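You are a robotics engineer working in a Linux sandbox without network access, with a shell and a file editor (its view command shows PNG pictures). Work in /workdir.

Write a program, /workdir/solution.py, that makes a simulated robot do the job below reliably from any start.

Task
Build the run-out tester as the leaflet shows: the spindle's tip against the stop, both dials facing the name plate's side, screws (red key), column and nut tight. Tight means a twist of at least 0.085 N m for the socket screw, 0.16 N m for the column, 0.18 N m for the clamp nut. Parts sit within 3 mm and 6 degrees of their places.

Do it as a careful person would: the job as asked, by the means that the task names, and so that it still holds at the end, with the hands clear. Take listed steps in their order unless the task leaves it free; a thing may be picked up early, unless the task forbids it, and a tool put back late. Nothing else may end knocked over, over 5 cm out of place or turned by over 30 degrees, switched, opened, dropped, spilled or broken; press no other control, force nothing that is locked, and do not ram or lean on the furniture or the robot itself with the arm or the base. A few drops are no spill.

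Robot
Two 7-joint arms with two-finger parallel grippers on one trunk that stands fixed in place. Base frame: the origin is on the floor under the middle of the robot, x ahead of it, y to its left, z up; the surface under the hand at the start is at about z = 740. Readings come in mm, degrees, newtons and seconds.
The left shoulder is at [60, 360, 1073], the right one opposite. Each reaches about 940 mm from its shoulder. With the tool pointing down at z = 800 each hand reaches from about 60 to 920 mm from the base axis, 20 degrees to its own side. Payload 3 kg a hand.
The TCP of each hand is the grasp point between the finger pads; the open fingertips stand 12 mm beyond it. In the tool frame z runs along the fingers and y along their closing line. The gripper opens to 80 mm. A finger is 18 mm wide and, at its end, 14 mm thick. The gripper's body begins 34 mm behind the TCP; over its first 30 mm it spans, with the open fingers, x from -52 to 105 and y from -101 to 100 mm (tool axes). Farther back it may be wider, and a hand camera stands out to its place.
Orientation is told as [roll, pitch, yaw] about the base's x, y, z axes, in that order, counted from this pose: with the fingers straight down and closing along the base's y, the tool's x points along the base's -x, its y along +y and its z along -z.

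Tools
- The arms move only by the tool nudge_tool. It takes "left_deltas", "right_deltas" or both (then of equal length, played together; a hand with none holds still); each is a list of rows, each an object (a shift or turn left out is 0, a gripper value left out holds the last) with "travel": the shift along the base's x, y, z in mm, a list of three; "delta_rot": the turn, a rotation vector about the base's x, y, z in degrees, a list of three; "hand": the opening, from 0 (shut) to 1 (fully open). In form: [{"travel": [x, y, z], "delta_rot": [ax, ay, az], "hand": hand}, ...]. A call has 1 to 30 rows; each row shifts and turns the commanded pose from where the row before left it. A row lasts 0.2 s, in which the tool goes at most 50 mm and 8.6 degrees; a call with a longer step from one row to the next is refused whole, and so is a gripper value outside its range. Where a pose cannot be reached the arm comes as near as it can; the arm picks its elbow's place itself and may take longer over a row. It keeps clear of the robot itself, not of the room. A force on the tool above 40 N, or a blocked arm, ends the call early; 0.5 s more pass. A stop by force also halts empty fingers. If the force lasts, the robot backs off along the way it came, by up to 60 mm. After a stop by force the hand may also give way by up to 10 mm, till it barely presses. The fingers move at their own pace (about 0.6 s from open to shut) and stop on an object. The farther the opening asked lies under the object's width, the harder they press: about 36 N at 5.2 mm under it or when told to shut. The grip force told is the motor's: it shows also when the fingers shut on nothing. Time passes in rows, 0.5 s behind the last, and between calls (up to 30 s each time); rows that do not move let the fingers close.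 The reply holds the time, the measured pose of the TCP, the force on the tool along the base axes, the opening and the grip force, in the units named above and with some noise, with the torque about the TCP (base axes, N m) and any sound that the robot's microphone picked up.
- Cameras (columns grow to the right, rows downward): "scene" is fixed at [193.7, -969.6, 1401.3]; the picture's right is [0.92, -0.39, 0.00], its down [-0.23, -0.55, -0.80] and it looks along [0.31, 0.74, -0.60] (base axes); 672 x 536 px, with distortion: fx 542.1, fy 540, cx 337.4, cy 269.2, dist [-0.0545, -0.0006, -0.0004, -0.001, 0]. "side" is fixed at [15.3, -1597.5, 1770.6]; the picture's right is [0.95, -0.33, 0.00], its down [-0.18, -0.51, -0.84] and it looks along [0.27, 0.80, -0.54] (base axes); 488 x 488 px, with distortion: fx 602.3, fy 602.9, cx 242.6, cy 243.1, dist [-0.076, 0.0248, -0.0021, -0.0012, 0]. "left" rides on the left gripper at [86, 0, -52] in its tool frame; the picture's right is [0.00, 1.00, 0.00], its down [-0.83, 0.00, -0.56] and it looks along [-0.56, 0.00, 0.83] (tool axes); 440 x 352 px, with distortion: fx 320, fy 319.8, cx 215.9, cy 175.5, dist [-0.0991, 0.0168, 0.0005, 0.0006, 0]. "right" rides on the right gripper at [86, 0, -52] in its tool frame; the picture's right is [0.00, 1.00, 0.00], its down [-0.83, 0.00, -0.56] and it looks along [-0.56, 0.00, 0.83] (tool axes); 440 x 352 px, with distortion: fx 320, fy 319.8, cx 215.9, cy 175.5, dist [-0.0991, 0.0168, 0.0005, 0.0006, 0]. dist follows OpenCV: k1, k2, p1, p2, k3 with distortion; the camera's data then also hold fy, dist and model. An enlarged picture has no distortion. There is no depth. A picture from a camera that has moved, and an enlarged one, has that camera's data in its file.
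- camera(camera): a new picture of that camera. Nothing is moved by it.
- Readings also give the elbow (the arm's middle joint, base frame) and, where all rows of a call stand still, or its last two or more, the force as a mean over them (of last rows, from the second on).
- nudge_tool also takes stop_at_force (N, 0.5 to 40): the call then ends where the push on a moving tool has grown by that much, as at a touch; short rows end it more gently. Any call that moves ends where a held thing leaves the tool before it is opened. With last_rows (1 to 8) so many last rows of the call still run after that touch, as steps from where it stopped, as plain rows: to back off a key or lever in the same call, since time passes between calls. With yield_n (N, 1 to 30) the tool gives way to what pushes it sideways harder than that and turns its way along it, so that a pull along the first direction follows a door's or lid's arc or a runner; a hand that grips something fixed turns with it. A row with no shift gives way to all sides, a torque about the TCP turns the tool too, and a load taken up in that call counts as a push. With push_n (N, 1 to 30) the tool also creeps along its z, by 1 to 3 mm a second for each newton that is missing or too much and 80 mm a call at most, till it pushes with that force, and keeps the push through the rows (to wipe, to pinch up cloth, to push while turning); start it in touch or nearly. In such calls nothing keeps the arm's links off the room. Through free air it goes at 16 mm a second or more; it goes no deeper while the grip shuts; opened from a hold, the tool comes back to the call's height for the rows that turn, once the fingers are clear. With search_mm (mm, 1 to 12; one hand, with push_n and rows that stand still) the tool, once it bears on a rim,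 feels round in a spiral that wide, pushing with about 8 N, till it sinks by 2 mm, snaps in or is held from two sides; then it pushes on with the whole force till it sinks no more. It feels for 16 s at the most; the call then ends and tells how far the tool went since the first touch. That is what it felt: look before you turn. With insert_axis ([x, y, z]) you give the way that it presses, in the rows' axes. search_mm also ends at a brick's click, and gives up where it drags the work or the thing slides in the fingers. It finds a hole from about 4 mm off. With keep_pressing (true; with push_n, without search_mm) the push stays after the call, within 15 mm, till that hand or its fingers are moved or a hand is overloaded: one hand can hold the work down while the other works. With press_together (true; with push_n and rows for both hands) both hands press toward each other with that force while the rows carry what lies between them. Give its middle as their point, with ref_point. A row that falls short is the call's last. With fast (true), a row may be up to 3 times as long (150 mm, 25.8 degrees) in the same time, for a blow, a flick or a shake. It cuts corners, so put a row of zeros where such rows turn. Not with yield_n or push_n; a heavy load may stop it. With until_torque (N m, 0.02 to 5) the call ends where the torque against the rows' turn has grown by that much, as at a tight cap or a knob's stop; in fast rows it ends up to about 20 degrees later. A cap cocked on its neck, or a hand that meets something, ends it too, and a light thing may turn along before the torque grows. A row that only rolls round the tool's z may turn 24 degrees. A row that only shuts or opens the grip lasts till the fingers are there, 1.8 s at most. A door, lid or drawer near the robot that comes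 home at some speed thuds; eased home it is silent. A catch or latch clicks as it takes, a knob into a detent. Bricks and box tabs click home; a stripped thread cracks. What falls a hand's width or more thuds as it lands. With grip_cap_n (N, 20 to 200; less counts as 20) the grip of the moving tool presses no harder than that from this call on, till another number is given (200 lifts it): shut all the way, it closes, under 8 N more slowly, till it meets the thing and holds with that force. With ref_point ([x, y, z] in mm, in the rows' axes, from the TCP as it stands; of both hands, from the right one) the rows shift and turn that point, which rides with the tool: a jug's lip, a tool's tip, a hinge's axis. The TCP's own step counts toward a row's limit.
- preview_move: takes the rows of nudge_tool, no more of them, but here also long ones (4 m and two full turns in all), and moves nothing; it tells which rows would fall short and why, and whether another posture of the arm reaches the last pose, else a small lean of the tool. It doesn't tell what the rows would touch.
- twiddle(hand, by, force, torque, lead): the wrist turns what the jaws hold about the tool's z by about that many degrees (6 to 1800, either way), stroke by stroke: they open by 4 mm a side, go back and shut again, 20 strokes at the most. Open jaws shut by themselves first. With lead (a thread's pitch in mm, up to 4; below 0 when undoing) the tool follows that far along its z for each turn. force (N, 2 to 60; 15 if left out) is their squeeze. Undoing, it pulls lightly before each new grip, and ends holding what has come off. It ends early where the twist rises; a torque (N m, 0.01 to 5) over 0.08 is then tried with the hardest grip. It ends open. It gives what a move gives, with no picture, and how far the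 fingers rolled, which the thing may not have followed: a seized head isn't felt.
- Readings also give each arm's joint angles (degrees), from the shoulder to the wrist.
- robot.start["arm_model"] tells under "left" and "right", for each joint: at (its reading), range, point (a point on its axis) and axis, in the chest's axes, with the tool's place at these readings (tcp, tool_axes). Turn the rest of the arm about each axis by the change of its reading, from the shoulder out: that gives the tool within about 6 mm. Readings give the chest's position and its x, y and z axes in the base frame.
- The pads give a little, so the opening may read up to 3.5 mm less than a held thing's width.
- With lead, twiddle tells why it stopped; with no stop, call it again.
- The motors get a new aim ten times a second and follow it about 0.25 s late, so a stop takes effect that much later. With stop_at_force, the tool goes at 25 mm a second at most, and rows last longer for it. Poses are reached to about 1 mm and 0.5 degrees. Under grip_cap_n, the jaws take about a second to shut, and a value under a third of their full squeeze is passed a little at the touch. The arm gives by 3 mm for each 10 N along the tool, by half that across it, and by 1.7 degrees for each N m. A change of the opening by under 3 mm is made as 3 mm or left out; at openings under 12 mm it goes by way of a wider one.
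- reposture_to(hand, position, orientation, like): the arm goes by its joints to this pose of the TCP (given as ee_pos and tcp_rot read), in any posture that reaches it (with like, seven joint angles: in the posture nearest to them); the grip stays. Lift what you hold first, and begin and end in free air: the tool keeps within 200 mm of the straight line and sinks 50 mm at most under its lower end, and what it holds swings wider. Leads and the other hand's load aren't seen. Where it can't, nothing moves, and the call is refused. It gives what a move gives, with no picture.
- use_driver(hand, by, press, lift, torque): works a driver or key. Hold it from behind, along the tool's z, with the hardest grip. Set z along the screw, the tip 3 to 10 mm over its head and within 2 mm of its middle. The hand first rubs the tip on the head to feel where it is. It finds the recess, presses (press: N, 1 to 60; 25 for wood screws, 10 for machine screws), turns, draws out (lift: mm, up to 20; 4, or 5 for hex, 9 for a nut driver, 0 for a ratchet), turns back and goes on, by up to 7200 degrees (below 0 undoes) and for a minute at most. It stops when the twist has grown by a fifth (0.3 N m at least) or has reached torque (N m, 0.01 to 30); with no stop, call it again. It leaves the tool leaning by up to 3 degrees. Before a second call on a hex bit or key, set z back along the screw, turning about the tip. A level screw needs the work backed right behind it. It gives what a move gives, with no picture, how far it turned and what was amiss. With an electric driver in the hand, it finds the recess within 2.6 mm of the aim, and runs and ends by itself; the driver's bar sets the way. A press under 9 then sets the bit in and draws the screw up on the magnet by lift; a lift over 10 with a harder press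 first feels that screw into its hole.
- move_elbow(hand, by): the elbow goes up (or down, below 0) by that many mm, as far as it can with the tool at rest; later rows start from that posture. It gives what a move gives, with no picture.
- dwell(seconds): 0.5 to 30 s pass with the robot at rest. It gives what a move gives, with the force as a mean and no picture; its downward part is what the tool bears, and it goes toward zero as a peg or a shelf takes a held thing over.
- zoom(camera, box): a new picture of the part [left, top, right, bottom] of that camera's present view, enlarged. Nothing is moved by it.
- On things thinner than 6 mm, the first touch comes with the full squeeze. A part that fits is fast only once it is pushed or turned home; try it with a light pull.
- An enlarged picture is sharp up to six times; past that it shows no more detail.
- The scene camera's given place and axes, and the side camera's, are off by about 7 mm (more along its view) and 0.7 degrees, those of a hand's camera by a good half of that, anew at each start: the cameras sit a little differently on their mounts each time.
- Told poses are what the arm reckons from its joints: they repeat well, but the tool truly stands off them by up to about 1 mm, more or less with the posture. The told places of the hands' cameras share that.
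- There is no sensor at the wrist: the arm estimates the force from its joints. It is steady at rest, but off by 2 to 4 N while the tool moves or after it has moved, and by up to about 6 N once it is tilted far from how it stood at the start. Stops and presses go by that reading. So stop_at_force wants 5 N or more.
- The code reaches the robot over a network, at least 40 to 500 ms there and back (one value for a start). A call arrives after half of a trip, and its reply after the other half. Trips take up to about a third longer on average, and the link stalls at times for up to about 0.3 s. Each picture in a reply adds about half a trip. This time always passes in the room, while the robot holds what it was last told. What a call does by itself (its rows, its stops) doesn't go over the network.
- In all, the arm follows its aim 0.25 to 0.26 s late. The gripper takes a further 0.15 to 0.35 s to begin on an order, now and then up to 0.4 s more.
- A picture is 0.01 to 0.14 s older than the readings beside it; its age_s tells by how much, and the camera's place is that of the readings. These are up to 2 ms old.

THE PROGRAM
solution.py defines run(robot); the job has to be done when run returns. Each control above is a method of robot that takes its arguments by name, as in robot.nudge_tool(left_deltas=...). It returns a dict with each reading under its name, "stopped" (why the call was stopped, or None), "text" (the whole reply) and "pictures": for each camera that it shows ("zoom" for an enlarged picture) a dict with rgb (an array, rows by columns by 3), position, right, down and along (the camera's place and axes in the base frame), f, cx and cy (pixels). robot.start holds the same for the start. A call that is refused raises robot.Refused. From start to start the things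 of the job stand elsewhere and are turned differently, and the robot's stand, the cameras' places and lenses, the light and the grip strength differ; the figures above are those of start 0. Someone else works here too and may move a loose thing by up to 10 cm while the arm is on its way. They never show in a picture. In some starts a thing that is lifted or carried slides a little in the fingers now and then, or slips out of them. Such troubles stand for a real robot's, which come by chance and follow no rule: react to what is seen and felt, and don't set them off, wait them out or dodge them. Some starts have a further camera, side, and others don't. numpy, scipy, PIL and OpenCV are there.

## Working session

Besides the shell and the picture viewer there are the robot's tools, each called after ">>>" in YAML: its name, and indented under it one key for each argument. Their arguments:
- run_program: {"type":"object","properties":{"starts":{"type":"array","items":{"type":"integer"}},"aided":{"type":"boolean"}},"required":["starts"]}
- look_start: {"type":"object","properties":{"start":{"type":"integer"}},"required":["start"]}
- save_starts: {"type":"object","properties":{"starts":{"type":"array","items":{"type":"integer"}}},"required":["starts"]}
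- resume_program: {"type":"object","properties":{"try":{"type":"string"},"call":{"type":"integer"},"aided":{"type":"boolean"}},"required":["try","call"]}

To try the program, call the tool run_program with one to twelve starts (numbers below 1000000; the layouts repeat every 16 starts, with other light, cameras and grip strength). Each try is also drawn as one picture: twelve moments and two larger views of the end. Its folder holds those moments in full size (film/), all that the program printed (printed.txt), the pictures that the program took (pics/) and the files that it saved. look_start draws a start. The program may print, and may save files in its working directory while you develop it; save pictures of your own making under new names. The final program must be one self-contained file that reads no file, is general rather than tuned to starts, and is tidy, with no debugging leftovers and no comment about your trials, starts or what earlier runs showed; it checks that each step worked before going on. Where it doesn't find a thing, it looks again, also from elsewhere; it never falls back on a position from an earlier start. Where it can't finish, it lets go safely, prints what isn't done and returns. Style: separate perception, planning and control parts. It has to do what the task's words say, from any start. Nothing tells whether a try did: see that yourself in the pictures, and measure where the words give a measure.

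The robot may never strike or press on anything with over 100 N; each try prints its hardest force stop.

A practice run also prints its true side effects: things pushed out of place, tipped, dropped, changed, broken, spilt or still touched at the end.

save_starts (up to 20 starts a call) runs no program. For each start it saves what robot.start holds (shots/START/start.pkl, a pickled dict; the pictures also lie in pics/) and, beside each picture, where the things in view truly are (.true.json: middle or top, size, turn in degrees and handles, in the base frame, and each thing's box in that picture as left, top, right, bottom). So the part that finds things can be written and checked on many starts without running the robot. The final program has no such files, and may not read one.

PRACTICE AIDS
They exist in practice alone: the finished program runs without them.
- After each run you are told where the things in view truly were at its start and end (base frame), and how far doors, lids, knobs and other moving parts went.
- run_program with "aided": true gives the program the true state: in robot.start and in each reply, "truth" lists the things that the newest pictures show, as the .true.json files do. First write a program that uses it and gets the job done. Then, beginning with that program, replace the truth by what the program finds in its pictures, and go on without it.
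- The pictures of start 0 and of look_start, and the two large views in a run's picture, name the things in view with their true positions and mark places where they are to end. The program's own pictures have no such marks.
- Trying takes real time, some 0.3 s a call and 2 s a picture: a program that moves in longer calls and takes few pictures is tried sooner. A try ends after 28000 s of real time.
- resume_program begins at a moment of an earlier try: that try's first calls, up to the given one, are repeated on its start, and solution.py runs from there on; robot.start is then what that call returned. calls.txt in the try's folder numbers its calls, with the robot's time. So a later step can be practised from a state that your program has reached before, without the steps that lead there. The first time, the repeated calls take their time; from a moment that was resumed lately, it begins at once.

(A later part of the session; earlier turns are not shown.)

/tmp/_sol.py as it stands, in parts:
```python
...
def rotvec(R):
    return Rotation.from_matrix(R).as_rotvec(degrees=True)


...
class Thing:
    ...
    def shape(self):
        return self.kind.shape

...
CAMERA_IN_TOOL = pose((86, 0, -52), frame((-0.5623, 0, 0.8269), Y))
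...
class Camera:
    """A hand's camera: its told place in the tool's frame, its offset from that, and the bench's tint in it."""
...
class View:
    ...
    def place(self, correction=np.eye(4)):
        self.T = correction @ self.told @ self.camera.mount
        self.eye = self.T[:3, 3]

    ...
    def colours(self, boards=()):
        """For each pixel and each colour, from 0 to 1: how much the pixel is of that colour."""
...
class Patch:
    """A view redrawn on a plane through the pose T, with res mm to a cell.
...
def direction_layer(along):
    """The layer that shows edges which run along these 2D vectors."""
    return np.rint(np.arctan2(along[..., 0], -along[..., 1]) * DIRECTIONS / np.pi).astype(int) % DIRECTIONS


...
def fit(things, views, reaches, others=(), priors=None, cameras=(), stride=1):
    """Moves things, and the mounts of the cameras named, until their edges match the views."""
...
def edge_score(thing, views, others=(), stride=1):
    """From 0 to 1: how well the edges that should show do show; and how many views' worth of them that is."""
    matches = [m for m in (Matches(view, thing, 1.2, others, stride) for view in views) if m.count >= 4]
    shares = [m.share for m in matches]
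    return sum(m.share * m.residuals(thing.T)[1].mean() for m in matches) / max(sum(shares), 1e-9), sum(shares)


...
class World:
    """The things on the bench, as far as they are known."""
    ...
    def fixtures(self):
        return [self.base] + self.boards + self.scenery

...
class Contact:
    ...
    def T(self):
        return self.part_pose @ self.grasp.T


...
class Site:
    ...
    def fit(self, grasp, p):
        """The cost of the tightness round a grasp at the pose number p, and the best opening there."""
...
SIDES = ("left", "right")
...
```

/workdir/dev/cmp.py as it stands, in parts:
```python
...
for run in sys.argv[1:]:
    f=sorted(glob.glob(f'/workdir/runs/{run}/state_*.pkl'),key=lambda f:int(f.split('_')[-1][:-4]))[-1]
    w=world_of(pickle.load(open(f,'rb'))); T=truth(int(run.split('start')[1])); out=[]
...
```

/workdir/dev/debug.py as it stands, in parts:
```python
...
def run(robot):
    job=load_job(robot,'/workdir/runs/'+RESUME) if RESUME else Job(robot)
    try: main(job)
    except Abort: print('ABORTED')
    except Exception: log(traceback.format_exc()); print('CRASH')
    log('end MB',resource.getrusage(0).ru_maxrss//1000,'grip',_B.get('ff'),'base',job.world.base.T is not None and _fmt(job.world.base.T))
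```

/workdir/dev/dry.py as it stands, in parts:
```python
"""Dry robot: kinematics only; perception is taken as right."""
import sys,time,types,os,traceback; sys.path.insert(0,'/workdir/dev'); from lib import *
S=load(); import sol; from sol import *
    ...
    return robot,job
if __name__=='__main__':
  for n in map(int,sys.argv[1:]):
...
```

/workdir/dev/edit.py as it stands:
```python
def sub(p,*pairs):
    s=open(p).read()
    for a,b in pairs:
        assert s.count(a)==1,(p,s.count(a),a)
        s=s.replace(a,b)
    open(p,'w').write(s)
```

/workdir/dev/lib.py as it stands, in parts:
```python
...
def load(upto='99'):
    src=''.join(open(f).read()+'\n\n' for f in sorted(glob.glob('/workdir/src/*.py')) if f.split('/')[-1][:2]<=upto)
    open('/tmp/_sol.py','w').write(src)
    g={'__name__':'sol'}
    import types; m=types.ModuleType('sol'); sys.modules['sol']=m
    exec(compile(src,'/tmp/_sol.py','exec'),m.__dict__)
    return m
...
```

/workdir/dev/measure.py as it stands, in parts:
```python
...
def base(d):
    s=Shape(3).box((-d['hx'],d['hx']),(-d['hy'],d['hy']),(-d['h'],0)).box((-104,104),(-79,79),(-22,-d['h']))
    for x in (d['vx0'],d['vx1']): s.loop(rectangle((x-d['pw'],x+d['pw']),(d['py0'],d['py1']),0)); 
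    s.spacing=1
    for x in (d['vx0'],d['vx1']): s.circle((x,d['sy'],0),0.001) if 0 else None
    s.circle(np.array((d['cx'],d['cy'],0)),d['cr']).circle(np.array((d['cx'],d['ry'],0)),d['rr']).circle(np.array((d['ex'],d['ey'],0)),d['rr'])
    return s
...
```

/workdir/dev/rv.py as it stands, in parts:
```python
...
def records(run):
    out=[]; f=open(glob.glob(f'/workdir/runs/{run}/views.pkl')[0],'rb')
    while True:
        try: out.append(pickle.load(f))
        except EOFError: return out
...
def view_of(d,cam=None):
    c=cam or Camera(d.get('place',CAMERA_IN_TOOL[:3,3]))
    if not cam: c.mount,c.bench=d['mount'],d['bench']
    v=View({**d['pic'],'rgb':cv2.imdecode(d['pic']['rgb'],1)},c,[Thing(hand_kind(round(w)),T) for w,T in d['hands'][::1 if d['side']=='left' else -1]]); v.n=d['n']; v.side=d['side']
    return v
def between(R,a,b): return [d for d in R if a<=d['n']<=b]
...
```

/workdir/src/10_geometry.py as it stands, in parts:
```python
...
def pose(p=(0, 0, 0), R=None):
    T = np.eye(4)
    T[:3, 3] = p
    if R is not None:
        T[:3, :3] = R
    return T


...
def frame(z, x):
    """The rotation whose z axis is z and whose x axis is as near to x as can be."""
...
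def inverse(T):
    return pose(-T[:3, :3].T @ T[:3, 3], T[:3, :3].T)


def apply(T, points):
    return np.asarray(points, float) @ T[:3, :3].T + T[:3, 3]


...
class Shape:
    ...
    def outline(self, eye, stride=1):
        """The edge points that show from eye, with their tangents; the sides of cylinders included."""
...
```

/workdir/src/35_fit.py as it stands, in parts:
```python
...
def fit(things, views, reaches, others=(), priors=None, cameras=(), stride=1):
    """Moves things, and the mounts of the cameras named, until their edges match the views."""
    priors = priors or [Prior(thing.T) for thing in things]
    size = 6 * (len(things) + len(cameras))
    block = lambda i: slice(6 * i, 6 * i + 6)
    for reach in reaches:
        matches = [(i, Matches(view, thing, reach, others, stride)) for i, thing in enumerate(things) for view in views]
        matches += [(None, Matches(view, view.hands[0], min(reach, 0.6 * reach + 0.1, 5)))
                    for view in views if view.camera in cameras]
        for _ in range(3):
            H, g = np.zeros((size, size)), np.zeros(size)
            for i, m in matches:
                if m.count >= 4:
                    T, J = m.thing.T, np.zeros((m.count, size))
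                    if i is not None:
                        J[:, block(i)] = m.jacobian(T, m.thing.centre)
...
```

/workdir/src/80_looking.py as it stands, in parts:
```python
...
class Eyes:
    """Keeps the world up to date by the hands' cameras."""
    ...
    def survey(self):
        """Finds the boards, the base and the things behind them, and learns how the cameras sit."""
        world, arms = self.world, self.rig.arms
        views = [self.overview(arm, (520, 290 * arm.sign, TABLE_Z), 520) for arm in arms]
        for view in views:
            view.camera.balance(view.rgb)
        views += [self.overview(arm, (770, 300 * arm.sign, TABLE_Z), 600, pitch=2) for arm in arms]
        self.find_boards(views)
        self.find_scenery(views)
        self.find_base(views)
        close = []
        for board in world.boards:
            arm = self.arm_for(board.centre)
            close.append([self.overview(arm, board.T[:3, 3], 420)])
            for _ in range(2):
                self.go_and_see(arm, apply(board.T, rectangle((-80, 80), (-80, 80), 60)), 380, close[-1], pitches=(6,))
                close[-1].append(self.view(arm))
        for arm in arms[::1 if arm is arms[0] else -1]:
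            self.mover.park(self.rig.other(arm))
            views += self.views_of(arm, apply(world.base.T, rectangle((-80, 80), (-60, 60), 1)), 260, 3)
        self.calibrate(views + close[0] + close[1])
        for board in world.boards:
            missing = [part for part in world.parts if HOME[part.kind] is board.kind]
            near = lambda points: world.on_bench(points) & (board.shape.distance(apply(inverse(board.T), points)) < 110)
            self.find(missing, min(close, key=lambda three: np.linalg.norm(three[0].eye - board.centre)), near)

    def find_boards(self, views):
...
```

```bash
cd /workdir && cat src/40_search.py
```

```text
# ======================================================================================
# Perception: the search for things whose place is not known
# ======================================================================================

FOUND = 0.3     # the least rating at which a thing counts as seen


def some(items, most):
    """At most so many of the items, evenly picked."""
    return items[np.linspace(0, len(items) - 1, min(len(items), most)).astype(int)]


def directions(count):
    """Unit vectors spread evenly over the sphere."""
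    k = np.arange(count) + 0.5
    z = 1 - 2 * k / count
    return np.column_stack([np.sqrt(1 - z * z) * np.cos(2.39996 * k), np.sqrt(1 - z * z) * np.sin(2.39996 * k), z])


def cell_size(kind):
    return 1.0 if kind.shape.radius < 13 else 1.5 if kind.shape.radius < 35 else 2.0


@lru_cache(maxsize=None)
def usual_looks(kind):
    """The mean length of the edges, and the mean area, that a thing shows."""
    looks = [Looks(kind, kind.shape.centre + 330 * eye, 1.5 * cell_size(kind)) for eye in directions(20)]
    return np.mean([(look.length, look.area) for look in looks], axis=0)


class Looks:
    """How a shape looks from one eye, as points: edges, coloured spots, and a halo of other colours.

    A pattern's score is weights @ values + bias: the more it shows of what is there, the higher."""

    def __init__(self, kind, eye, cell, ceiling=np.inf):
        shape = kind.shape
        edges, tangents = shape.outline(eye)
        flat = (edges - shape.centre) @ frame(eye - shape.centre, X)[:, :2]
        apart = np.sort(np.unique(np.floor(flat / cell), axis=0, return_index=True)[1])
        edges, tangents = edges[apart], tangents[apart]
        spots, normals, colours, areas = shape.face(eye)
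        halo = shape.halo(eye, edges, tangents, cell)
        e, s, h = (some(np.flatnonzero(np.abs(points[:, 2]) < ceiling), most) for points, most in
                   ((edges, 110 if shape.radius > 100 else 70), (spots, 36), (halo, 24)))
        self.points = np.vstack([edges[e], spots[s], halo[h]])
        self.tangents, self.normals = tangents[e], normals[s]
        self.colours = DIRECTIONS + np.concatenate([colours[s], np.full(len(h), kind.colour)])
        self.length, self.area = len(edges) * cell, areas.sum()
        self.weights = np.concatenate([np.full(len(e), 1 / max(len(e), 1)), areas[s] / areas[s].sum(),
                                       np.full(len(h), -1 / max(len(h), 1))]).astype(np.float32)
        self.parts = np.repeat([0, 1, 2], [len(e), len(s), len(h)])

    def scaled(self, kind, power=0.8):
        """The weights and the bias of the score."""
        length, area = (np.array([self.length, self.area]) / usual_looks(kind)) ** power
        return (self.weights * np.array([length, area, 0.4], np.float32)[self.parts]), -0.3 * length - 0.45 * area

    def cells(self, project):
        """The layer and the place of each point, for a projection onto a patch."""
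        at = project(self.points)
        along = project(self.points[:len(self.tangents)] + 0.1 * self.tangents) - at[..., :len(self.tangents), :]
        colours = np.broadcast_to(self.colours, (*at.shape[:-2], len(self.colours)))
        return np.concatenate([direction_layer(along), colours], axis=-1), at


def sliding(layers, reach, stride=1):
    """A function that scores a pattern at the shifts within reach (cells) of the layers' middle."""
    reach = np.broadcast_to(reach, 2)
    windows = np.lib.stride_tricks.sliding_window_view(layers, tuple(2 * reach[::-1] + 1), axis=(1, 2))
    room = np.array(windows.shape[2:0:-1]) - 1
    windows = windows[..., ::stride, ::stride]

    def scores(numbers, cells, weights):
        u, v = np.clip(np.rint(cells).astype(int) + room // 2, 0, room).T
        return (weights @ windows[numbers, v, u].reshape(len(u), -1)).reshape(windows.shape[3:])

    return scores


def distinct(candidates, kind, most, distance, angle):
    """The best of (score, pose) pairs, without those that are much like a better one."""
    kept = []
    for score, T in sorted(candidates, key=lambda c: -c[0]):
        if len(kept) < most and all(d > distance or a > angle for d, a in (unlike(kind, T, K) for _, K in kept)):
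            kept.append((score, T))
    return kept


def unlike(kind, A, B):
    """How far apart two poses of a thing are in mm and degrees, as far as it shows."""
    distance = float(np.linalg.norm(apply(A, kind.shape.centre) - apply(B, kind.shape.centre)))
    return distance, min(angle_between(A[:3, 2], C[:3, 2]) if kind.round else gap(A, C)[1] for C in kind.likenesses(B))


def ground_layers(views, z, res):
    """The views redrawn on a level over the whole bench and blended, with the pose of the middle cell."""
    T = pose((600, 0, z))
    patches = [Patch(view, view.colours(), view.silhouette(view.hands, 14), T, res, (int(750 / res), int(1000 / res)))
               for view in views]
    weights = [patch.valid * np.float32(view.scale(T[:3, 3]) ** 2) for patch, view in zip(patches, views)]
    return (sum(p.layers * w for p, w in zip(patches, weights)) + 0.25e-6) / (sum(weights) + 1e-6), T


def find_fixture(kind, views, z, yaws, taken=()):
    """A large thing that stands flat at height z, away from those taken; or None."""
    res, reach = 4.0, np.array([110, 170])
    layers, middle = ground_layers(views, z, res)
    looks = Looks(kind, 2000 * Z, 12.0, ceiling=50 if kind is LEAFLET else 15)
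    x, y = np.meshgrid(*(middle[i, 3] + res * np.arange(-n, n + 1) for i, n in enumerate(reach)))
    free = np.all([np.hypot(x - other.T[0, 3], y - other.T[1, 3]) > 150 for other in taken], axis=0)
    slide, rough = sliding(layers, reach), []
    for yaw in yaws:
        R = turn(Z, yaw)
        scores = free * slide(*looks.cells(lambda p: (p @ R.T)[:, :2] / res), looks.weights)
        k = np.unravel_index(scores.argmax(), scores.shape)
        rough.append((scores[k], pose((x[k], y[k], z), R)))
    things = [Thing(kind, T, score) for score, T in distinct(rough, kind, 3, 25, 20) if score > 0.5]
    for thing in things:
        fit([thing], views, (14, 9, 6), taken, [lying_flat(thing.T)], stride=2)
        thing.score += np.mean([m.residuals(thing.T)[1].mean() for m in (Matches(view, thing, 5, taken) for view in views)
                                if m.count >= 20] or [0])
    return max(things, key=lambda thing: thing.score, default=None)


def find_cloth(views, beyond):
    """The blue rag that may lie on the bench beyond some x, as a low heap; or None."""
    res = 6.0
    layers, middle = ground_layers(views, TABLE_Z + 35, res)
    blue = cv2.morphologyEx((layers[DIRECTIONS + BLUE] > 0.5).astype(np.uint8), cv2.MORPH_OPEN, np.ones((7, 7), np.uint8))
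    labels = cv2.connectedComponents(blue)[1]
    for label in 1 + np.argsort(-np.bincount(labels.ravel())[1:]):
        spread = res * (np.argwhere(labels == label)[:, ::-1] - np.array(blue.shape[::-1]) // 2) + middle[:2, 3]
        centre = spread.mean(0)
        if centre[0] > beyond and len(spread) * res ** 2 > 8000:
            levels = ((spread - centre + 25 * unit(spread - centre + 1e-6), 0), (0.6 * (spread - centre), 85))
            heap = [np.column_stack([outline, np.full(len(outline), z)]) for outline, z in levels]
            return Thing(Kind("rag", Shape(8, SOFT).solid(np.vstack(heap)), SOFT), pose((*centre, TABLE_Z)))
    return None


def identify(things, kinds, views):
    """Settles which of some oblong things is of which kind, and which way round each lies."""
    def best_way(thing, kind):
        ways = [Thing(kind, thing.T @ spin(Z, yaw)) for yaw in (0, 180)]
        return max(((edge_score(way, views)[0], way) for way in ways), key=lambda rated: rated[0])

    options = [[best_way(thing, kind) for thing, kind in zip(order, kinds)] for order in itertools.permutations(things)]
    return [way for _, way in max(options, key=lambda option: sum(score for score, _ in option))]


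@lru_cache(maxsize=None)
def patterns(kind):
    """The kind's patterns in a patch from all sides: (rotation in the patch's axes, bias, layers, cells, weights)."""
    res, radius = cell_size(kind), kind.shape.radius
    if kind.round:
        tilts = np.radians(np.arange(0, 181, 10))
        eyes = np.column_stack([np.sin(tilts), 0 * tilts, np.cos(tilts)])
    else:
        eyes = directions(170)
    rolls = np.array([turn(Z, a) for a in np.linspace(0, 360, int(np.clip(2.2 * radius / res, 24, 60)), endpoint=False)])
    found = []
    for eye in eyes:
        looks = Looks(kind, kind.shape.centre + 330 * eye, 1.5 * res)
        weights, bias = looks.scaled(kind)
        rotations = rolls @ frame(eye, Z).T

        def project(points):
            q = (points - kind.shape.centre) @ rotations.transpose(0, 2, 1)
            return q[..., :2] * 330 / (330 - q[..., 2:]) / res

        found += [(R, bias, numbers, cells, weights) for R, numbers, cells in zip(rotations, *looks.cells(project))]
    return found


class Evidence:
    """Some views, and what in them is not explained by the things that are already known."""

    def __init__(self, views, fixtures, known):
        self.views, self.things = views, list(fixtures)
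        boards = [thing for thing in fixtures if thing.kind.colour == WOOD]
        self.colours = [view.colours(boards) for view in views]
        self.covered = [view.silhouette(view.hands, 3) for view in views]
        for view, colours in zip(views, self.colours):
            self.discount(view, colours, fixtures)
        for thing in known:
            self.explain(thing)

    @staticmethod
    def discount(view, colours, fixtures):
        """Takes out what only looks like a part: the grey fixtures, the base's dark sides, and holes."""
        colours[view.silhouette([thing for thing in fixtures if thing.kind.colour == GREY], 1), LIGHT] = 0.3
        dark = view.silhouette([thing for thing in fixtures if thing.kind.colour == GREY], 2).astype(np.uint8)
        for thing in fixtures:
            pixels = lambda points: np.rint(view.project(apply(thing.T, points))).astype(np.int32)
            if thing.kind is BASE:
                cv2.fillConvexPoly(dark, pixels(rectangle((-97, 97), (-72, 72), 0)), 0)
            for centre, radius in thing.shape.holes:
                cv2.circle(dark, pixels(centre).tolist(), int(min(radius * view.scale(apply(thing.T, centre)) + 2, 99)), 1, -1)
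        colours[dark > 0, DARK] *= 0.3

    def explain(self, thing):
        self.things.append(thing)
        for view, colours in zip(self.views, self.colours):
            colours[view.silhouette([thing], 1), :WOOD] *= 0.2

    def places(self, kind, allowed, most):
        """Where blobs of the kind's colour and size lie, the plainest first."""
        size = np.sqrt(usual_looks(kind)[1])
        found = []
        for view, colours, covered in zip(self.views, self.colours, self.covered):
            sigma = float(np.clip(0.3 * size * view.scale(view.on_level([view.c], BOARD_Z)[0]), 1.5, 40))
            image = colours[..., kind.colour] * ~covered
            blobs = cv2.GaussianBlur(image, (0, 0), sigma) - cv2.GaussianBlur(image, (0, 0), 3 * sigma)
            v, u = np.nonzero((blobs == cv2.dilate(blobs, np.ones((int(2 * sigma) | 1,) * 2, np.uint8))) & (blobs > 0.05))
            if len(u):
                points = view.on_level(np.column_stack([u, v]), BOARD_Z + 8)
                keep = allowed(points)
                found += zip(blobs[v, u][keep], points[keep])
        merged = []
        for strength, point in sorted(found, key=lambda f: -f[0]):
            near = [m for m in merged if np.linalg.norm(m[1] / m[0] - point) < 0.45 * kind.shape.radius + 6]
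            if near:
                near[0][:] = near[0][0] + strength, near[0][1] + strength * point
            else:
                merged.append([strength, strength * point])
        return [total / strength for strength, total in sorted(merged, key=lambda m: -m[0])[:most]]

    def patch(self, number, point, res, half):
        """A view's patch that faces its camera; what stands in front of the point's level is blanked out."""
        view = self.views[number]
        patch = Patch(view, self.colours[number], self.covered[number], pose(point, frame(view.eye - point, X)), res, half)
        sight = patch.points.reshape(-1, 3) - view.eye
        level = view.eye + sight * ((point[2] + 4 - view.eye[2]) / np.minimum(sight[:, 2:], -1e-3))
        patch.blank(~view.sees(level, self.things).reshape(patch.valid.shape))
        return patch

    def guesses(self, kind, point):
        """Rough rated poses of a thing near a point: its patterns are slid over each view, and the views vote."""
        res, shape = cell_size(kind), kind.shape
        reach = 2 * int((0.5 * shape.radius + 14) / res / 2)
        patches = [self.patch(i, point, res, int(shape.radius / res) + reach + 4)
                   for i, view in enumerate(self.views) if view.inside(view.project(point), 3)]
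        patches = sorted(patches, key=lambda patch: -patch.valid.mean())[:3]
        if not patches:
            return []
        rotations = np.array([R for R, *_ in patterns(kind)])
        tried = patches[0].T[:3, :3] @ rotations
        signature = lambda R: R[:, :, 2] if kind.round else R.reshape(-1, 9)
        steps = np.arange(-reach, reach + 1, 1.5) * res
        centres = point + np.array(list(itertools.product(steps, steps, steps[::2] * 1.3)))
        centres = centres[(centres[:, 2] > TABLE_Z) & (np.linalg.norm(centres - point, axis=1) < 1.1 * reach * res)]
        votes = []
        for patch in patches:
            slide = sliding(patch.layers, reach, 2)
            scores = np.array([slide(*pattern).ravel() + np.float32(bias) for _, bias, *pattern in patterns(kind)])
            nearest = cKDTree(signature(patch.T[:3, :3] @ rotations)).query(signature(tried))[1]
            u, v = np.clip(np.rint((patch.cells(centres) + reach) / 2).astype(int), 0, reach).T
            votes.append((scores[nearest], v * (reach + 1) + u))
        hopeful = np.argsort(-sum(scores.max(axis=1) for scores, _ in votes))[:1200]
        lowest = ((shape.corners - shape.centre) @ tried[hopeful, 2].T).min(axis=0)[:, None] + centres[:, 2]
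        total = sum(scores[hopeful][:, cell] for scores, cell in votes) / len(votes)
        total -= 0.02 * np.maximum(TABLE_Z - 2 - lowest, 0) + 0.004 * np.maximum(lowest - BOARD_Z - 2, 0)
        best = total.argmax(axis=1)
        rated = [(total[k, best[k]], pose(centres[best[k]], tried[hopeful[k]]) @ pose(-shape.centre))
                 for k in np.argsort(-total.max(axis=1))[:60]]
        return distinct(rated, kind, 7, 4, 17)

    def rate(self, thing, expected=False):
        """How well a thing at its pose explains the views (1 is very well); and how many views' worth show it.

        A pose that shows more of the thing rates higher, unless the thing is expected to be just there."""
        total = shares = 0.0
        for view, colours in zip(self.views, self.colours):
            matches = Matches(view, thing, 1.0, self.things)
            if matches.count < 4:
                continue
            looks = Looks(thing.kind, apply(inverse(thing.T), view.eye), 1.5 * cell_size(thing.kind))
            weights, bias = looks.scaled(thing.kind, 0.0 if expected else 0.8)
            points = apply(thing.T, looks.points[looks.parts > 0])
            seen = view.sees(points, self.things)
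            u, v = np.rint(view.project(points[seen])).astype(int).T
            paint = np.where(looks.parts[looks.parts > 0] == 1, 0.7, 0.1)
            paint[seen] = colours[v, u, looks.colours[seen] - DIRECTIONS]
            upright = np.flatnonzero(np.abs(looks.normals @ thing.T[2, :3]) < 0.1)
            mirrors = upright[looks.colours[upright] == DIRECTIONS + LIGHT]       # they show the bench's colours
            paint[mirrors] = np.maximum(paint[mirrors], 0.55 * (abs(thing.T[2, 2]) > 0.95))
            edges = np.full(len(looks.tangents), 1.6 * matches.residuals(thing.T)[1].mean())
            total += matches.share * (weights @ np.concatenate([edges, paint]) + bias)
            shares += matches.share
        sunk = max([TABLE_Z - apply(thing.T, thing.shape.corners)[:, 2].min()] +
                   [overlap(thing, other) for other in self.things if other.kind.shape.radius > 100 and not stowed(thing, other)])
        afloat = 0 if expected else min([apply(thing.T, thing.shape.corners)[:, 2].min() - TABLE_Z] +
                                        [-overlap(thing, other) for other in self.things])
        return total / (shares + 1e-9) - 0.08 * max(sunk - 2, 0) - 0.04 * np.clip(afloat - 5, 0, 15), shares

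    def settle(self, kind, T, expected=False, doubts=((5, 5, 5), (15, 15, 15))):
        """The rating and the pose of a thing that is fitted from T on."""
        thing = Thing(kind, T)
        fit([thing], self.views, (4, 3, 2, 1.2), self.things, [Prior(T, *doubts)], stride=2)
        score, share = self.rate(thing, expected)
        return score * min(1.0, share / 0.8), thing.T

    def polish(self, kind, score, T):
        """Tries turned copies of a fitted pose, for as long as one of them fits better."""
        middle = pose(KEY_HANDLE * Z if kind is KEY else kind.shape.centre)
        turns = [spin(axis, a) for axis in ((X, Y) if kind.round else (X, Y, Z)) for a in (-25, 25, 180)]
        turns += [spin(Z, a) for a in (-55, 55, -90, 90, -130, 130) if kind is DIAL]
        turns += [spin(X, a) for a in range(15, 360, 15) if kind is KEY]
        while True:
            best = max((self.settle(kind, T @ middle @ S @ inverse(middle)) for S in turns), key=lambda rated: rated[0])
            if best[0] < score + 0.02:
                return score, kind.likenesses(T)[0]
            score, T = best

    def search(self, kind, allowed, hints=(), most=4):
        """Rated poses of things of a kind, the best first. Hints are poses that are likely."""
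        rated = [(score + 0.7, T) for score, T in (self.settle(kind, T, True, PLAY_IN_HOLDER) for T in hints) if score > FOUND]
        if len(rated) < kind.count:
            rough = [guess for point in self.places(kind, allowed, most) for guess in self.guesses(kind, point)]
            fitted = [self.settle(kind, T) for _, T in distinct(rough, kind, 3 * most + 2, 3, 12)]
            apart = distinct(fitted, kind, kind.count + 1, 0.5 * kind.shape.radius, 180)
            rated += [self.polish(kind, *entry) for entry in apart if entry[0] > FOUND - 0.15]
        return rated

    def find(self, things, allowed, hints=lambda kind: (), most=3):
        """Gives poses to as many of the things as it can, to the surest first."""
        for colour in dict.fromkeys(thing.kind.colour for thing in things):
            for attempt in range(2):
                missing = [thing for thing in things if thing.kind.colour == colour and thing.T is None]
                pool = [(score, kind, T) for kind in dict.fromkeys(thing.kind for thing in missing)
                        for score, T in self.search(kind, allowed, hints(kind), most + kind.count) if score > FOUND]
                if not self.accept(missing, pool):
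                    break

    def accept(self, missing, pool):
        """Hands out rated poses, which must not run into each other; tells whether any was taken."""
        taken = False
        while pool:
            score, kind, T = max(pool, key=lambda entry: entry[0] + 0.2 * np.log(entry[1].shape.radius))
            thing = next(thing for thing in missing if thing.kind is kind and thing.T is None)
            thing.T, thing.score, taken = T, score, True
            self.explain(thing)
            wanted = {thing.kind for thing in missing if thing.T is None}
            pool = [(self.rate(Thing(k, P))[0] if overlap(Thing(k, P), thing) > -10 else s, k, P) for s, k, P in pool
                    if k in wanted and overlap(Thing(k, P), thing) < 3]
            pool = [entry for entry in pool if entry[0] > FOUND]
        return taken


def overlap(thing, other):
    """How deep a thing lies in another."""
    if np.linalg.norm(thing.centre - other.centre) > thing.shape.radius + other.shape.radius:
        return -np.inf
    return -thing.distance_to(other)


def stowed(thing, fixture):
    """Whether a thing stands upright over a fixture, so that it may be in a hole or on a peg."""
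    return thing.T[2, 2] > 0.98 and thing.kind not in (VEE, ARM, SPINDLE) and thing.centre[2] > fixture.T[2, 3] + 3
```

```bash
cd /workdir && cat dev/edit.py && python - <<'E'
import sys; sys.path.insert(0,'dev'); from edit import sub
sub('src/40_search.py',('''def find_fixture(kind''','''def find_mount(views):
    """Gives a camera the offset at which the marks on its hand's fingers best fit some of its wide views."""
    steps = np.arange(-10.5, 10.6, 0.7)
    offsets, votes = np.array(list(itertools.product(steps, steps, 1.8 * steps))), 0
    for view in views:
        hand, half = view.hands[0], np.array([110, 220])
        patch = Patch(view, view.colours(), np.zeros(view.size[::-1]), hand.T @ pose(9 * X, frame(X, Y)), 0.35, half)
        marks, tangents = hand.shape.outline(apply(inverse(hand.T), view.eye))
        marks, tangents = apply(hand.T, marks), tangents @ hand.T[:3, :3].T
        layers = direction_layer(patch.cells(marks + 0.1 * tangents) - patch.cells(marks))
        cells = np.rint(patch.cells(marks - (offsets @ view.T[:3, :3].T)[:, None])).astype(int)
        u, v = np.moveaxis(np.clip(cells + half, 0, 2 * half), -1, 0)
        votes = votes + patch.layers[layers, v, u].mean(axis=1)
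    views[0].camera.mount = views[0].camera.mount @ pose(offsets[np.argmax(votes)])
    for view in views:
        view.place()


def find_fixture(kind'''))
E
grep -n "^def frame" -A8 src/10_geometry.py
cat > /tmp/cal2.py <<'E'
import sys; sys.path.insert(0,'/workdir/dev'); from rv import *
import os
for run in sorted(os.listdir('/workdir/runs')):
    f=f'/workdir/runs/{run}/'
    st=[s for s in glob.glob(f+'state_*.pkl') if 30<int(s.split('_')[-1][:-4])<46]
    if not st or int(run[:3])<30: continue
    d=pickle.load(open(st[0],'rb')); R=between(records(run),0,d['n']); out=[]
    for k,side in enumerate(SIDES):
        ds=[r for r in R if r['side']==side]
        cam=Camera(ds[0].get('place',CAMERA_IN_TOOL[:3,3])); cam.bench=d['arms'][k][1]; views=[view_of(r,cam) for r in ds][:2]
        t=time.time(); find_mount(views); m=cam.mount[:3,3].copy()
        fit([],views,(1.2,0.8),cameras=[cam])
        sc=np.mean([edge_score(v.hands[0],[v])[0] for v in views])
        M=d['arms'][k][0]
        out+=[f'{time.time()-t:.1f}s {sc:.2f}',(m-(M[:3,3]+95*M[:3,2]-95*Z)).round(1)]
    print(run[-2:],*out)
E
python /tmp/cal2.py
```

```text
def sub(p,*pairs):
    s=open(p).read()
    for a,b in pairs:
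        assert s.count(a)==1,(p,s.count(a),a)
        s=s.replace(a,b)
    open(p,'w').write(s)
45:def frame(z, x):
46-    """The rotation whose z axis is z and whose x axis is as near to x as can be."""
47-    z = unit(z)
48-    x = np.asarray(x, float) - z * (z @ x)
49-    if np.linalg.norm(x) < 1e-6:
50-        x = np.cross(z, X if abs(z[0]) < 0.9 else Y)
51-    x = unit(x)
52-    return np.column_stack([x, np.cross(z, x), z])
53-
48 3.4s 0.30 [ -8.2 -13.2  18. ] 2.3s 0.08 [ -7.5 -10.2  26.1]
49 2.7s 0.17 [ -8.9   3.6 -17.3] 2.0s 0.34 [  7.5 -14.3  16.7]
50 2.2s 0.12 [-10.3   8.5  -9.2] 2.0s 0.42 [-11.   -5.1 -16.4]
51 3.2s 0.25 [12.  -9.5 -4.4] 2.9s 0.28 [  6.9 -14.2  19.1]
52 2.9s 0.07 [-0.5 -8.7 22.1] 2.2s 0.25 [ 11.8 -11.6 -19.3]
53 2.5s 0.07 [  8.6 -12.5  22.7] 2.1s 0.25 [ -7.8 -11.8 -19.2]
54 2.6s 0.21 [ 11.4 -10.   -5.5] 2.2s 0.28 [ -7.3  -9.8 -15.1]
55 2.7s 0.02 [ -9.9 -10.2  17.7] 2.3s 0.29 [ -7.7  -8.9 -13. ]
56 2.9s 0.20 [11.9 -9.4 -6.2] 2.6s 0.12 [  9.1   3.7 -17.4]
57 2.5s 0.03 [ -9.5 -10.6  25.6] 2.1s 0.03 [ -5.9 -10.2  25.6]
58 2.2s 0.03 [-8.4 -8.7 22.2] 2.1s 0.23 [  8.  -13.7  19.4]
59 2.1s 0.03 [ -9.2 -10.4  21.4] 2.0s 0.28 [ 11.3  -4.1 -14.6]
60 2.1s 0.03 [ -8.7 -10.9  20.8] 2.6s 0.27 [  7.7 -11.8 -18.1]
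61 3.0s 0.34 [ -9.3  -7.2 -19.8] 2.6s 0.05 [-15.7 -10.9  18.4]
67 2.6s 0.07 [-11.3   5.6 -13.2] 2.2s 0.07 [-0.2 -6.1 24.5]
69 2.2s 0.17 [ -7.5  -9.4 -14. ] 2.1s 0.04 [ -9.2 -10.4  24.5]
70 2.6s 0.14 [-11.7  -0.6  -1.8] 2.5s 0.12 [  9.1 -11.3  24.3]
72 2.9s 0.09 [ 7.3 -8.9 10.6] 2.8s 0.01 [-12.5 -10.   21.4]
74 2.5s 0.25 [ 13.  -10.8  -3.2] 1.9s 0.37 [ -8.4  -9.6 -15.6]
75 2.3s 0.14 [ -4.3 -11.5  23.3] 2.0s 0.23 [-12.3  -4.7 -11.4]
77 2.2s 0.07 [-12.4  -9.9  23.9] 2.0s 0.12 [-10.5   5.2 -15.3]
83 2.1s 0.06 [ -9.6   7.  -12.1] 2.0s 0.24 [ -9.5 -12.   20.5]
84 3.0s 0.30 [ -9.7  -9.8 -13.3] 2.5s 0.20 [  8.8 -12.8  22.7]
85 2.4s 0.12 [-2.2 -5.2  6.8] 2.0s 0.08 [ 13.5 -10.8  20.4]
86 2.3s 0.12 [  8.6 -10.2 -15.8] 2.1s 0.13 [-12.7   7.1 -15.8]
90 2.2s 0.07 [-0.5 -8.7 25.3] 1.9s 0.25 [-1.5 -9.1 26. ]
91 2.2s 0.22 [ -4.2   8.8 -10. ] 2.5s 0.16 [ -2.1 -12.9  22.3]
93 2.9s 0.16 [ 2.8  1.6 15.9] 2.6s 0.22 [ -9.8 -11.9  22.9]
```

```bash
cd /workdir && sed -i 's/np.array(\[110, 220\])/np.array([230, 120])/' src/40_search.py && python /tmp/cal2.py
```

```text
48 3.2s 0.80 [ 0.2  0.1 -0.9] 2.2s 0.73 [ 0.2  0.3 -0.4]
49 2.7s 0.74 [0.2 0.1 0.4] 2.5s 0.76 [-0.2  0.4 -1. ]
50 2.7s 0.74 [ 0.2  0.1 -0.3] 2.4s 0.81 [-0.5 -0.2  1.2]
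51 2.4s 0.80 [ 0.1  0.3 -0.6] 2.3s 0.68 [-0.1 -0.2  0.2]
52 2.2s 0.74 [ 0.2 -0.3 -0.6] 2.1s 0.78 [-0.1  0.3  0.9]
53 2.0s 0.77 [0.2 0.1 0. ] 2.0s 0.77 [-0.1  0.1 -0.3]
54 2.3s 0.74 [ 0.2 -0.2 -0.5] 2.0s 0.79 [-1. -0.  0.]
55 2.2s 0.73 [-0.1  0.3  0.1] 2.2s 0.78 [-0.   0.2  0.9]
56 2.6s 0.76 [-0.   0.4  0.1] 2.5s 0.79 [-0.   0.2  0.2]
57 2.8s 0.74 [-0.4 -0.1  0.4] 2.6s 0.74 [-1.  -1.1 -2.1]
58 2.8s 0.79 [ 0.   0.4 -0.5] 2.2s 0.67 [0.3 0.3 0.5]
59 2.5s 0.75 [-0.1  0.1 -0.1] 2.4s 0.67 [0.1 0.1 0.5]
60 2.3s 0.72 [0.4 0.3 0.7] 2.4s 0.78 [0.  0.1 0.8]
61 2.4s 0.73 [-0.2 -0.2  0.4] 2.2s 0.81 [-0.3 -0.4 -0.5]
67 2.5s 0.76 [ 0.6 -0.   0.6] 2.3s 0.64 [-0.2  0.2  0.6]
69 2.6s 0.78 [-0.5 -0.3 -0.1] 2.3s 0.77 [-0.1  0.1  0.5]
70 2.6s 0.76 [ 0.2  0.1 -0.6] 2.3s 0.75 [-0.  -0.1  0.4]
72 3.1s 0.76 [0.3 0.2 0.5] 2.5s 0.81 [-0.6 -0.2 -0. ]
74 2.9s 0.73 [ 0.4 -0.3 -0.7] 2.4s 0.69 [1.4 0.2 0.7]
75 2.4s 0.76 [ 0.6 -0.3 -0.7] 2.4s 0.76 [ 0.3  0.2 -0.1]
77 2.6s 0.77 [-0.5 -0.1 -0. ] 2.3s 0.66 [-0.7  0.3 -0.2]
83 2.6s 0.74 [ 0.2 -0.   0.5] 2.3s 0.67 [0.3 0.6 0.3]
84 3.5s 0.71 [ 0.1 -0.  -0.7] 2.3s 0.76 [-0.3 -0.2  0. ]
85 2.8s 0.74 [-0.1  0.4  0.5] 2.6s 0.81 [0.2 0.4 0.2]
86 2.5s 0.75 [-0.5  0.3  0.6] 2.8s 0.80 [ 0.6  0.1 -0.6]
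90 2.3s 0.76 [ 0.2 -0.3  0.1] 2.3s 0.71 [-0.8  0.  -0.5]
91 2.4s 0.76 [ 0.  -0.3  0. ] 2.2s 0.77 [-0.7  0.4  0.9]
93 2.6s 0.81 [ 2.1 -4.   0.8] 2.2s 0.80 [-0.  0. -1.]
```

```bash
cd /workdir && python - <<'E'
import sys; sys.path.insert(0,'dev'); from edit import sub
sub('src/35_fit.py',('min(reach, 0.6 * reach + 0.1, 5)','min(0.6 * reach + 0.1, 1.5)'))
sub('src/80_looking.py',('''        self.find_boards(views)
        self.find_scenery''','''        for arm in arms:
            find_mount([view for view in views if view.camera is arm.camera])
        self.find_boards(views)
        self.find_scenery'''))
E
cat > dev/resurvey.py <<'E'
"""Replays the survey of runs from their views."""
import sys; sys.path.insert(0,'/workdir/dev'); from rv import *
import types
def resurvey(run,parts=True):
    f=f'/workdir/runs/{run}/'
    st=[s for s in glob.glob(f+'state_*.pkl') if 30<int(s.split('_')[-1][:-4])<46]
    d=pickle.load(open(st[0],'rb')); R=between(records(run),0,d['n'])
    arms=[types.SimpleNamespace(side=s,sign=1 if s=='left' else -1,camera=Camera([r for r in R if r['side']==s][0].get('place',CAMERA_IN_TOOL[:3,3]))) for s in SIDES]
    rig=types.SimpleNamespace(arms=arms,other=lambda a:a)
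    class E(Eyes):
        def view(s,arm=None,points=None):
            r=R.pop(0); return view_of(r,arms[r['side']=='right'].camera)
        def overview(s,*a,**k): return s.view()
        def go_and_see(s,*a,**k): pass
        def arm_for(s,p): return arms[0]
        def find(s,*a):
            if parts: return Eyes.find(s,*a)
    w=World(); e=E(rig,w,types.SimpleNamespace(park=lambda a:None)); e.survey()
    return e,w,d,arms
if __name__=='__main__':
  for run in sys.argv[1:]:
    e,w,d,arms=resurvey(run,False)
    print(run,np.round(d['scores'][:3],2),np.round([t.score for t in w.fixtures[:3]],2),w.base.T[:3,3].round(1),d['things'][0][1][:3,3].round(1),*[f"{a.camera.mount[:3,3].round(1)} {rotvec(a.camera.mount[:3,:3]).round(2)}" for a in arms])
E
cat dev/par.sh; time dev/par.sh dev/resurvey.py 038_start93 038_start84 038_start83 032_start74 031_start57 038_start90
```

```text
#!/bin/bash
# par.sh script args...: runs half of the args on each cpu
export OMP_NUM_THREADS=1 OPENBLAS_NUM_THREADS=1
s=$1; shift; a=("$@"); h=$(( (${#a[@]}+1)/2 ))
python $s "${a[@]:0:$h}" > /tmp/o1 2>&1 &
python $s "${a[@]:$h}" > /tmp/o2 2>&1
wait; cat /tmp/o1 /tmp/o2
038_start93 [0.4  0.37 0.44] [0.5  0.43 0.46] [457.1  20.  762.1] [457.5  20.2 761.5] [ 1.7 -6.2  3.4] [ 0.28 -0.42 -0.04] [-0.3  0.5 -7.9] [-0.54 -0.25 -0.25]
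038_start84 [0.47 0.45 0.42] [0.47 0.45 0.42] [450.4  72.3 762.6] [450.4  72.3 762.6] [-0.4 -0.2  9.5] [-0.14 -0.23 -0.09] [  2.2   2.  -12.6] [-0.18 -0.3  -0.15]
038_start83 [0.45 0.39 0.43] [0.45 0.39 0.43] [382.7 -37.3 762.3] [382.7 -37.3 762.3] [0.5 1.5 2.1] [0.03 0.43 0.04] [ 3.5  1.4 -1.6] [-0.11 -0.16 -0.2 ]
032_start74 [0.43 0.43 0.41] [0.43 0.43 0.41] [437.6 -49.2 762.2] [437.6 -49.2 762.2] [-3.3  0.1 10.8] [-0.08  0.07 -0.47] [0.1 0.  1.8] [ 0.54 -0.02 -0.79]
031_start57 [0. 0. 0.] [0.43 0.38 0.38] [509.6  56.6 761.9] [509.5  56.3 761.6] [ 0.   0.5 -6.7] [ 0.26 -0.62  0.13] [-5.5 -1.3 -8.6] [-0.13 -0.23 -0.53]
038_start90 [0.51 0.43 0.45] [0.51 0.43 0.45] [437.1 -48.3 762.1] [437.1 -48.3 762.1] [-0.9 -1.8 -6.4] [-0.03 -0.    0.03] [ 1.  -1.4 -7.1] [ 0.03 -0.56  0.43]
real	0m57.641s
user	1m33.302s
sys	0m14.659s
```

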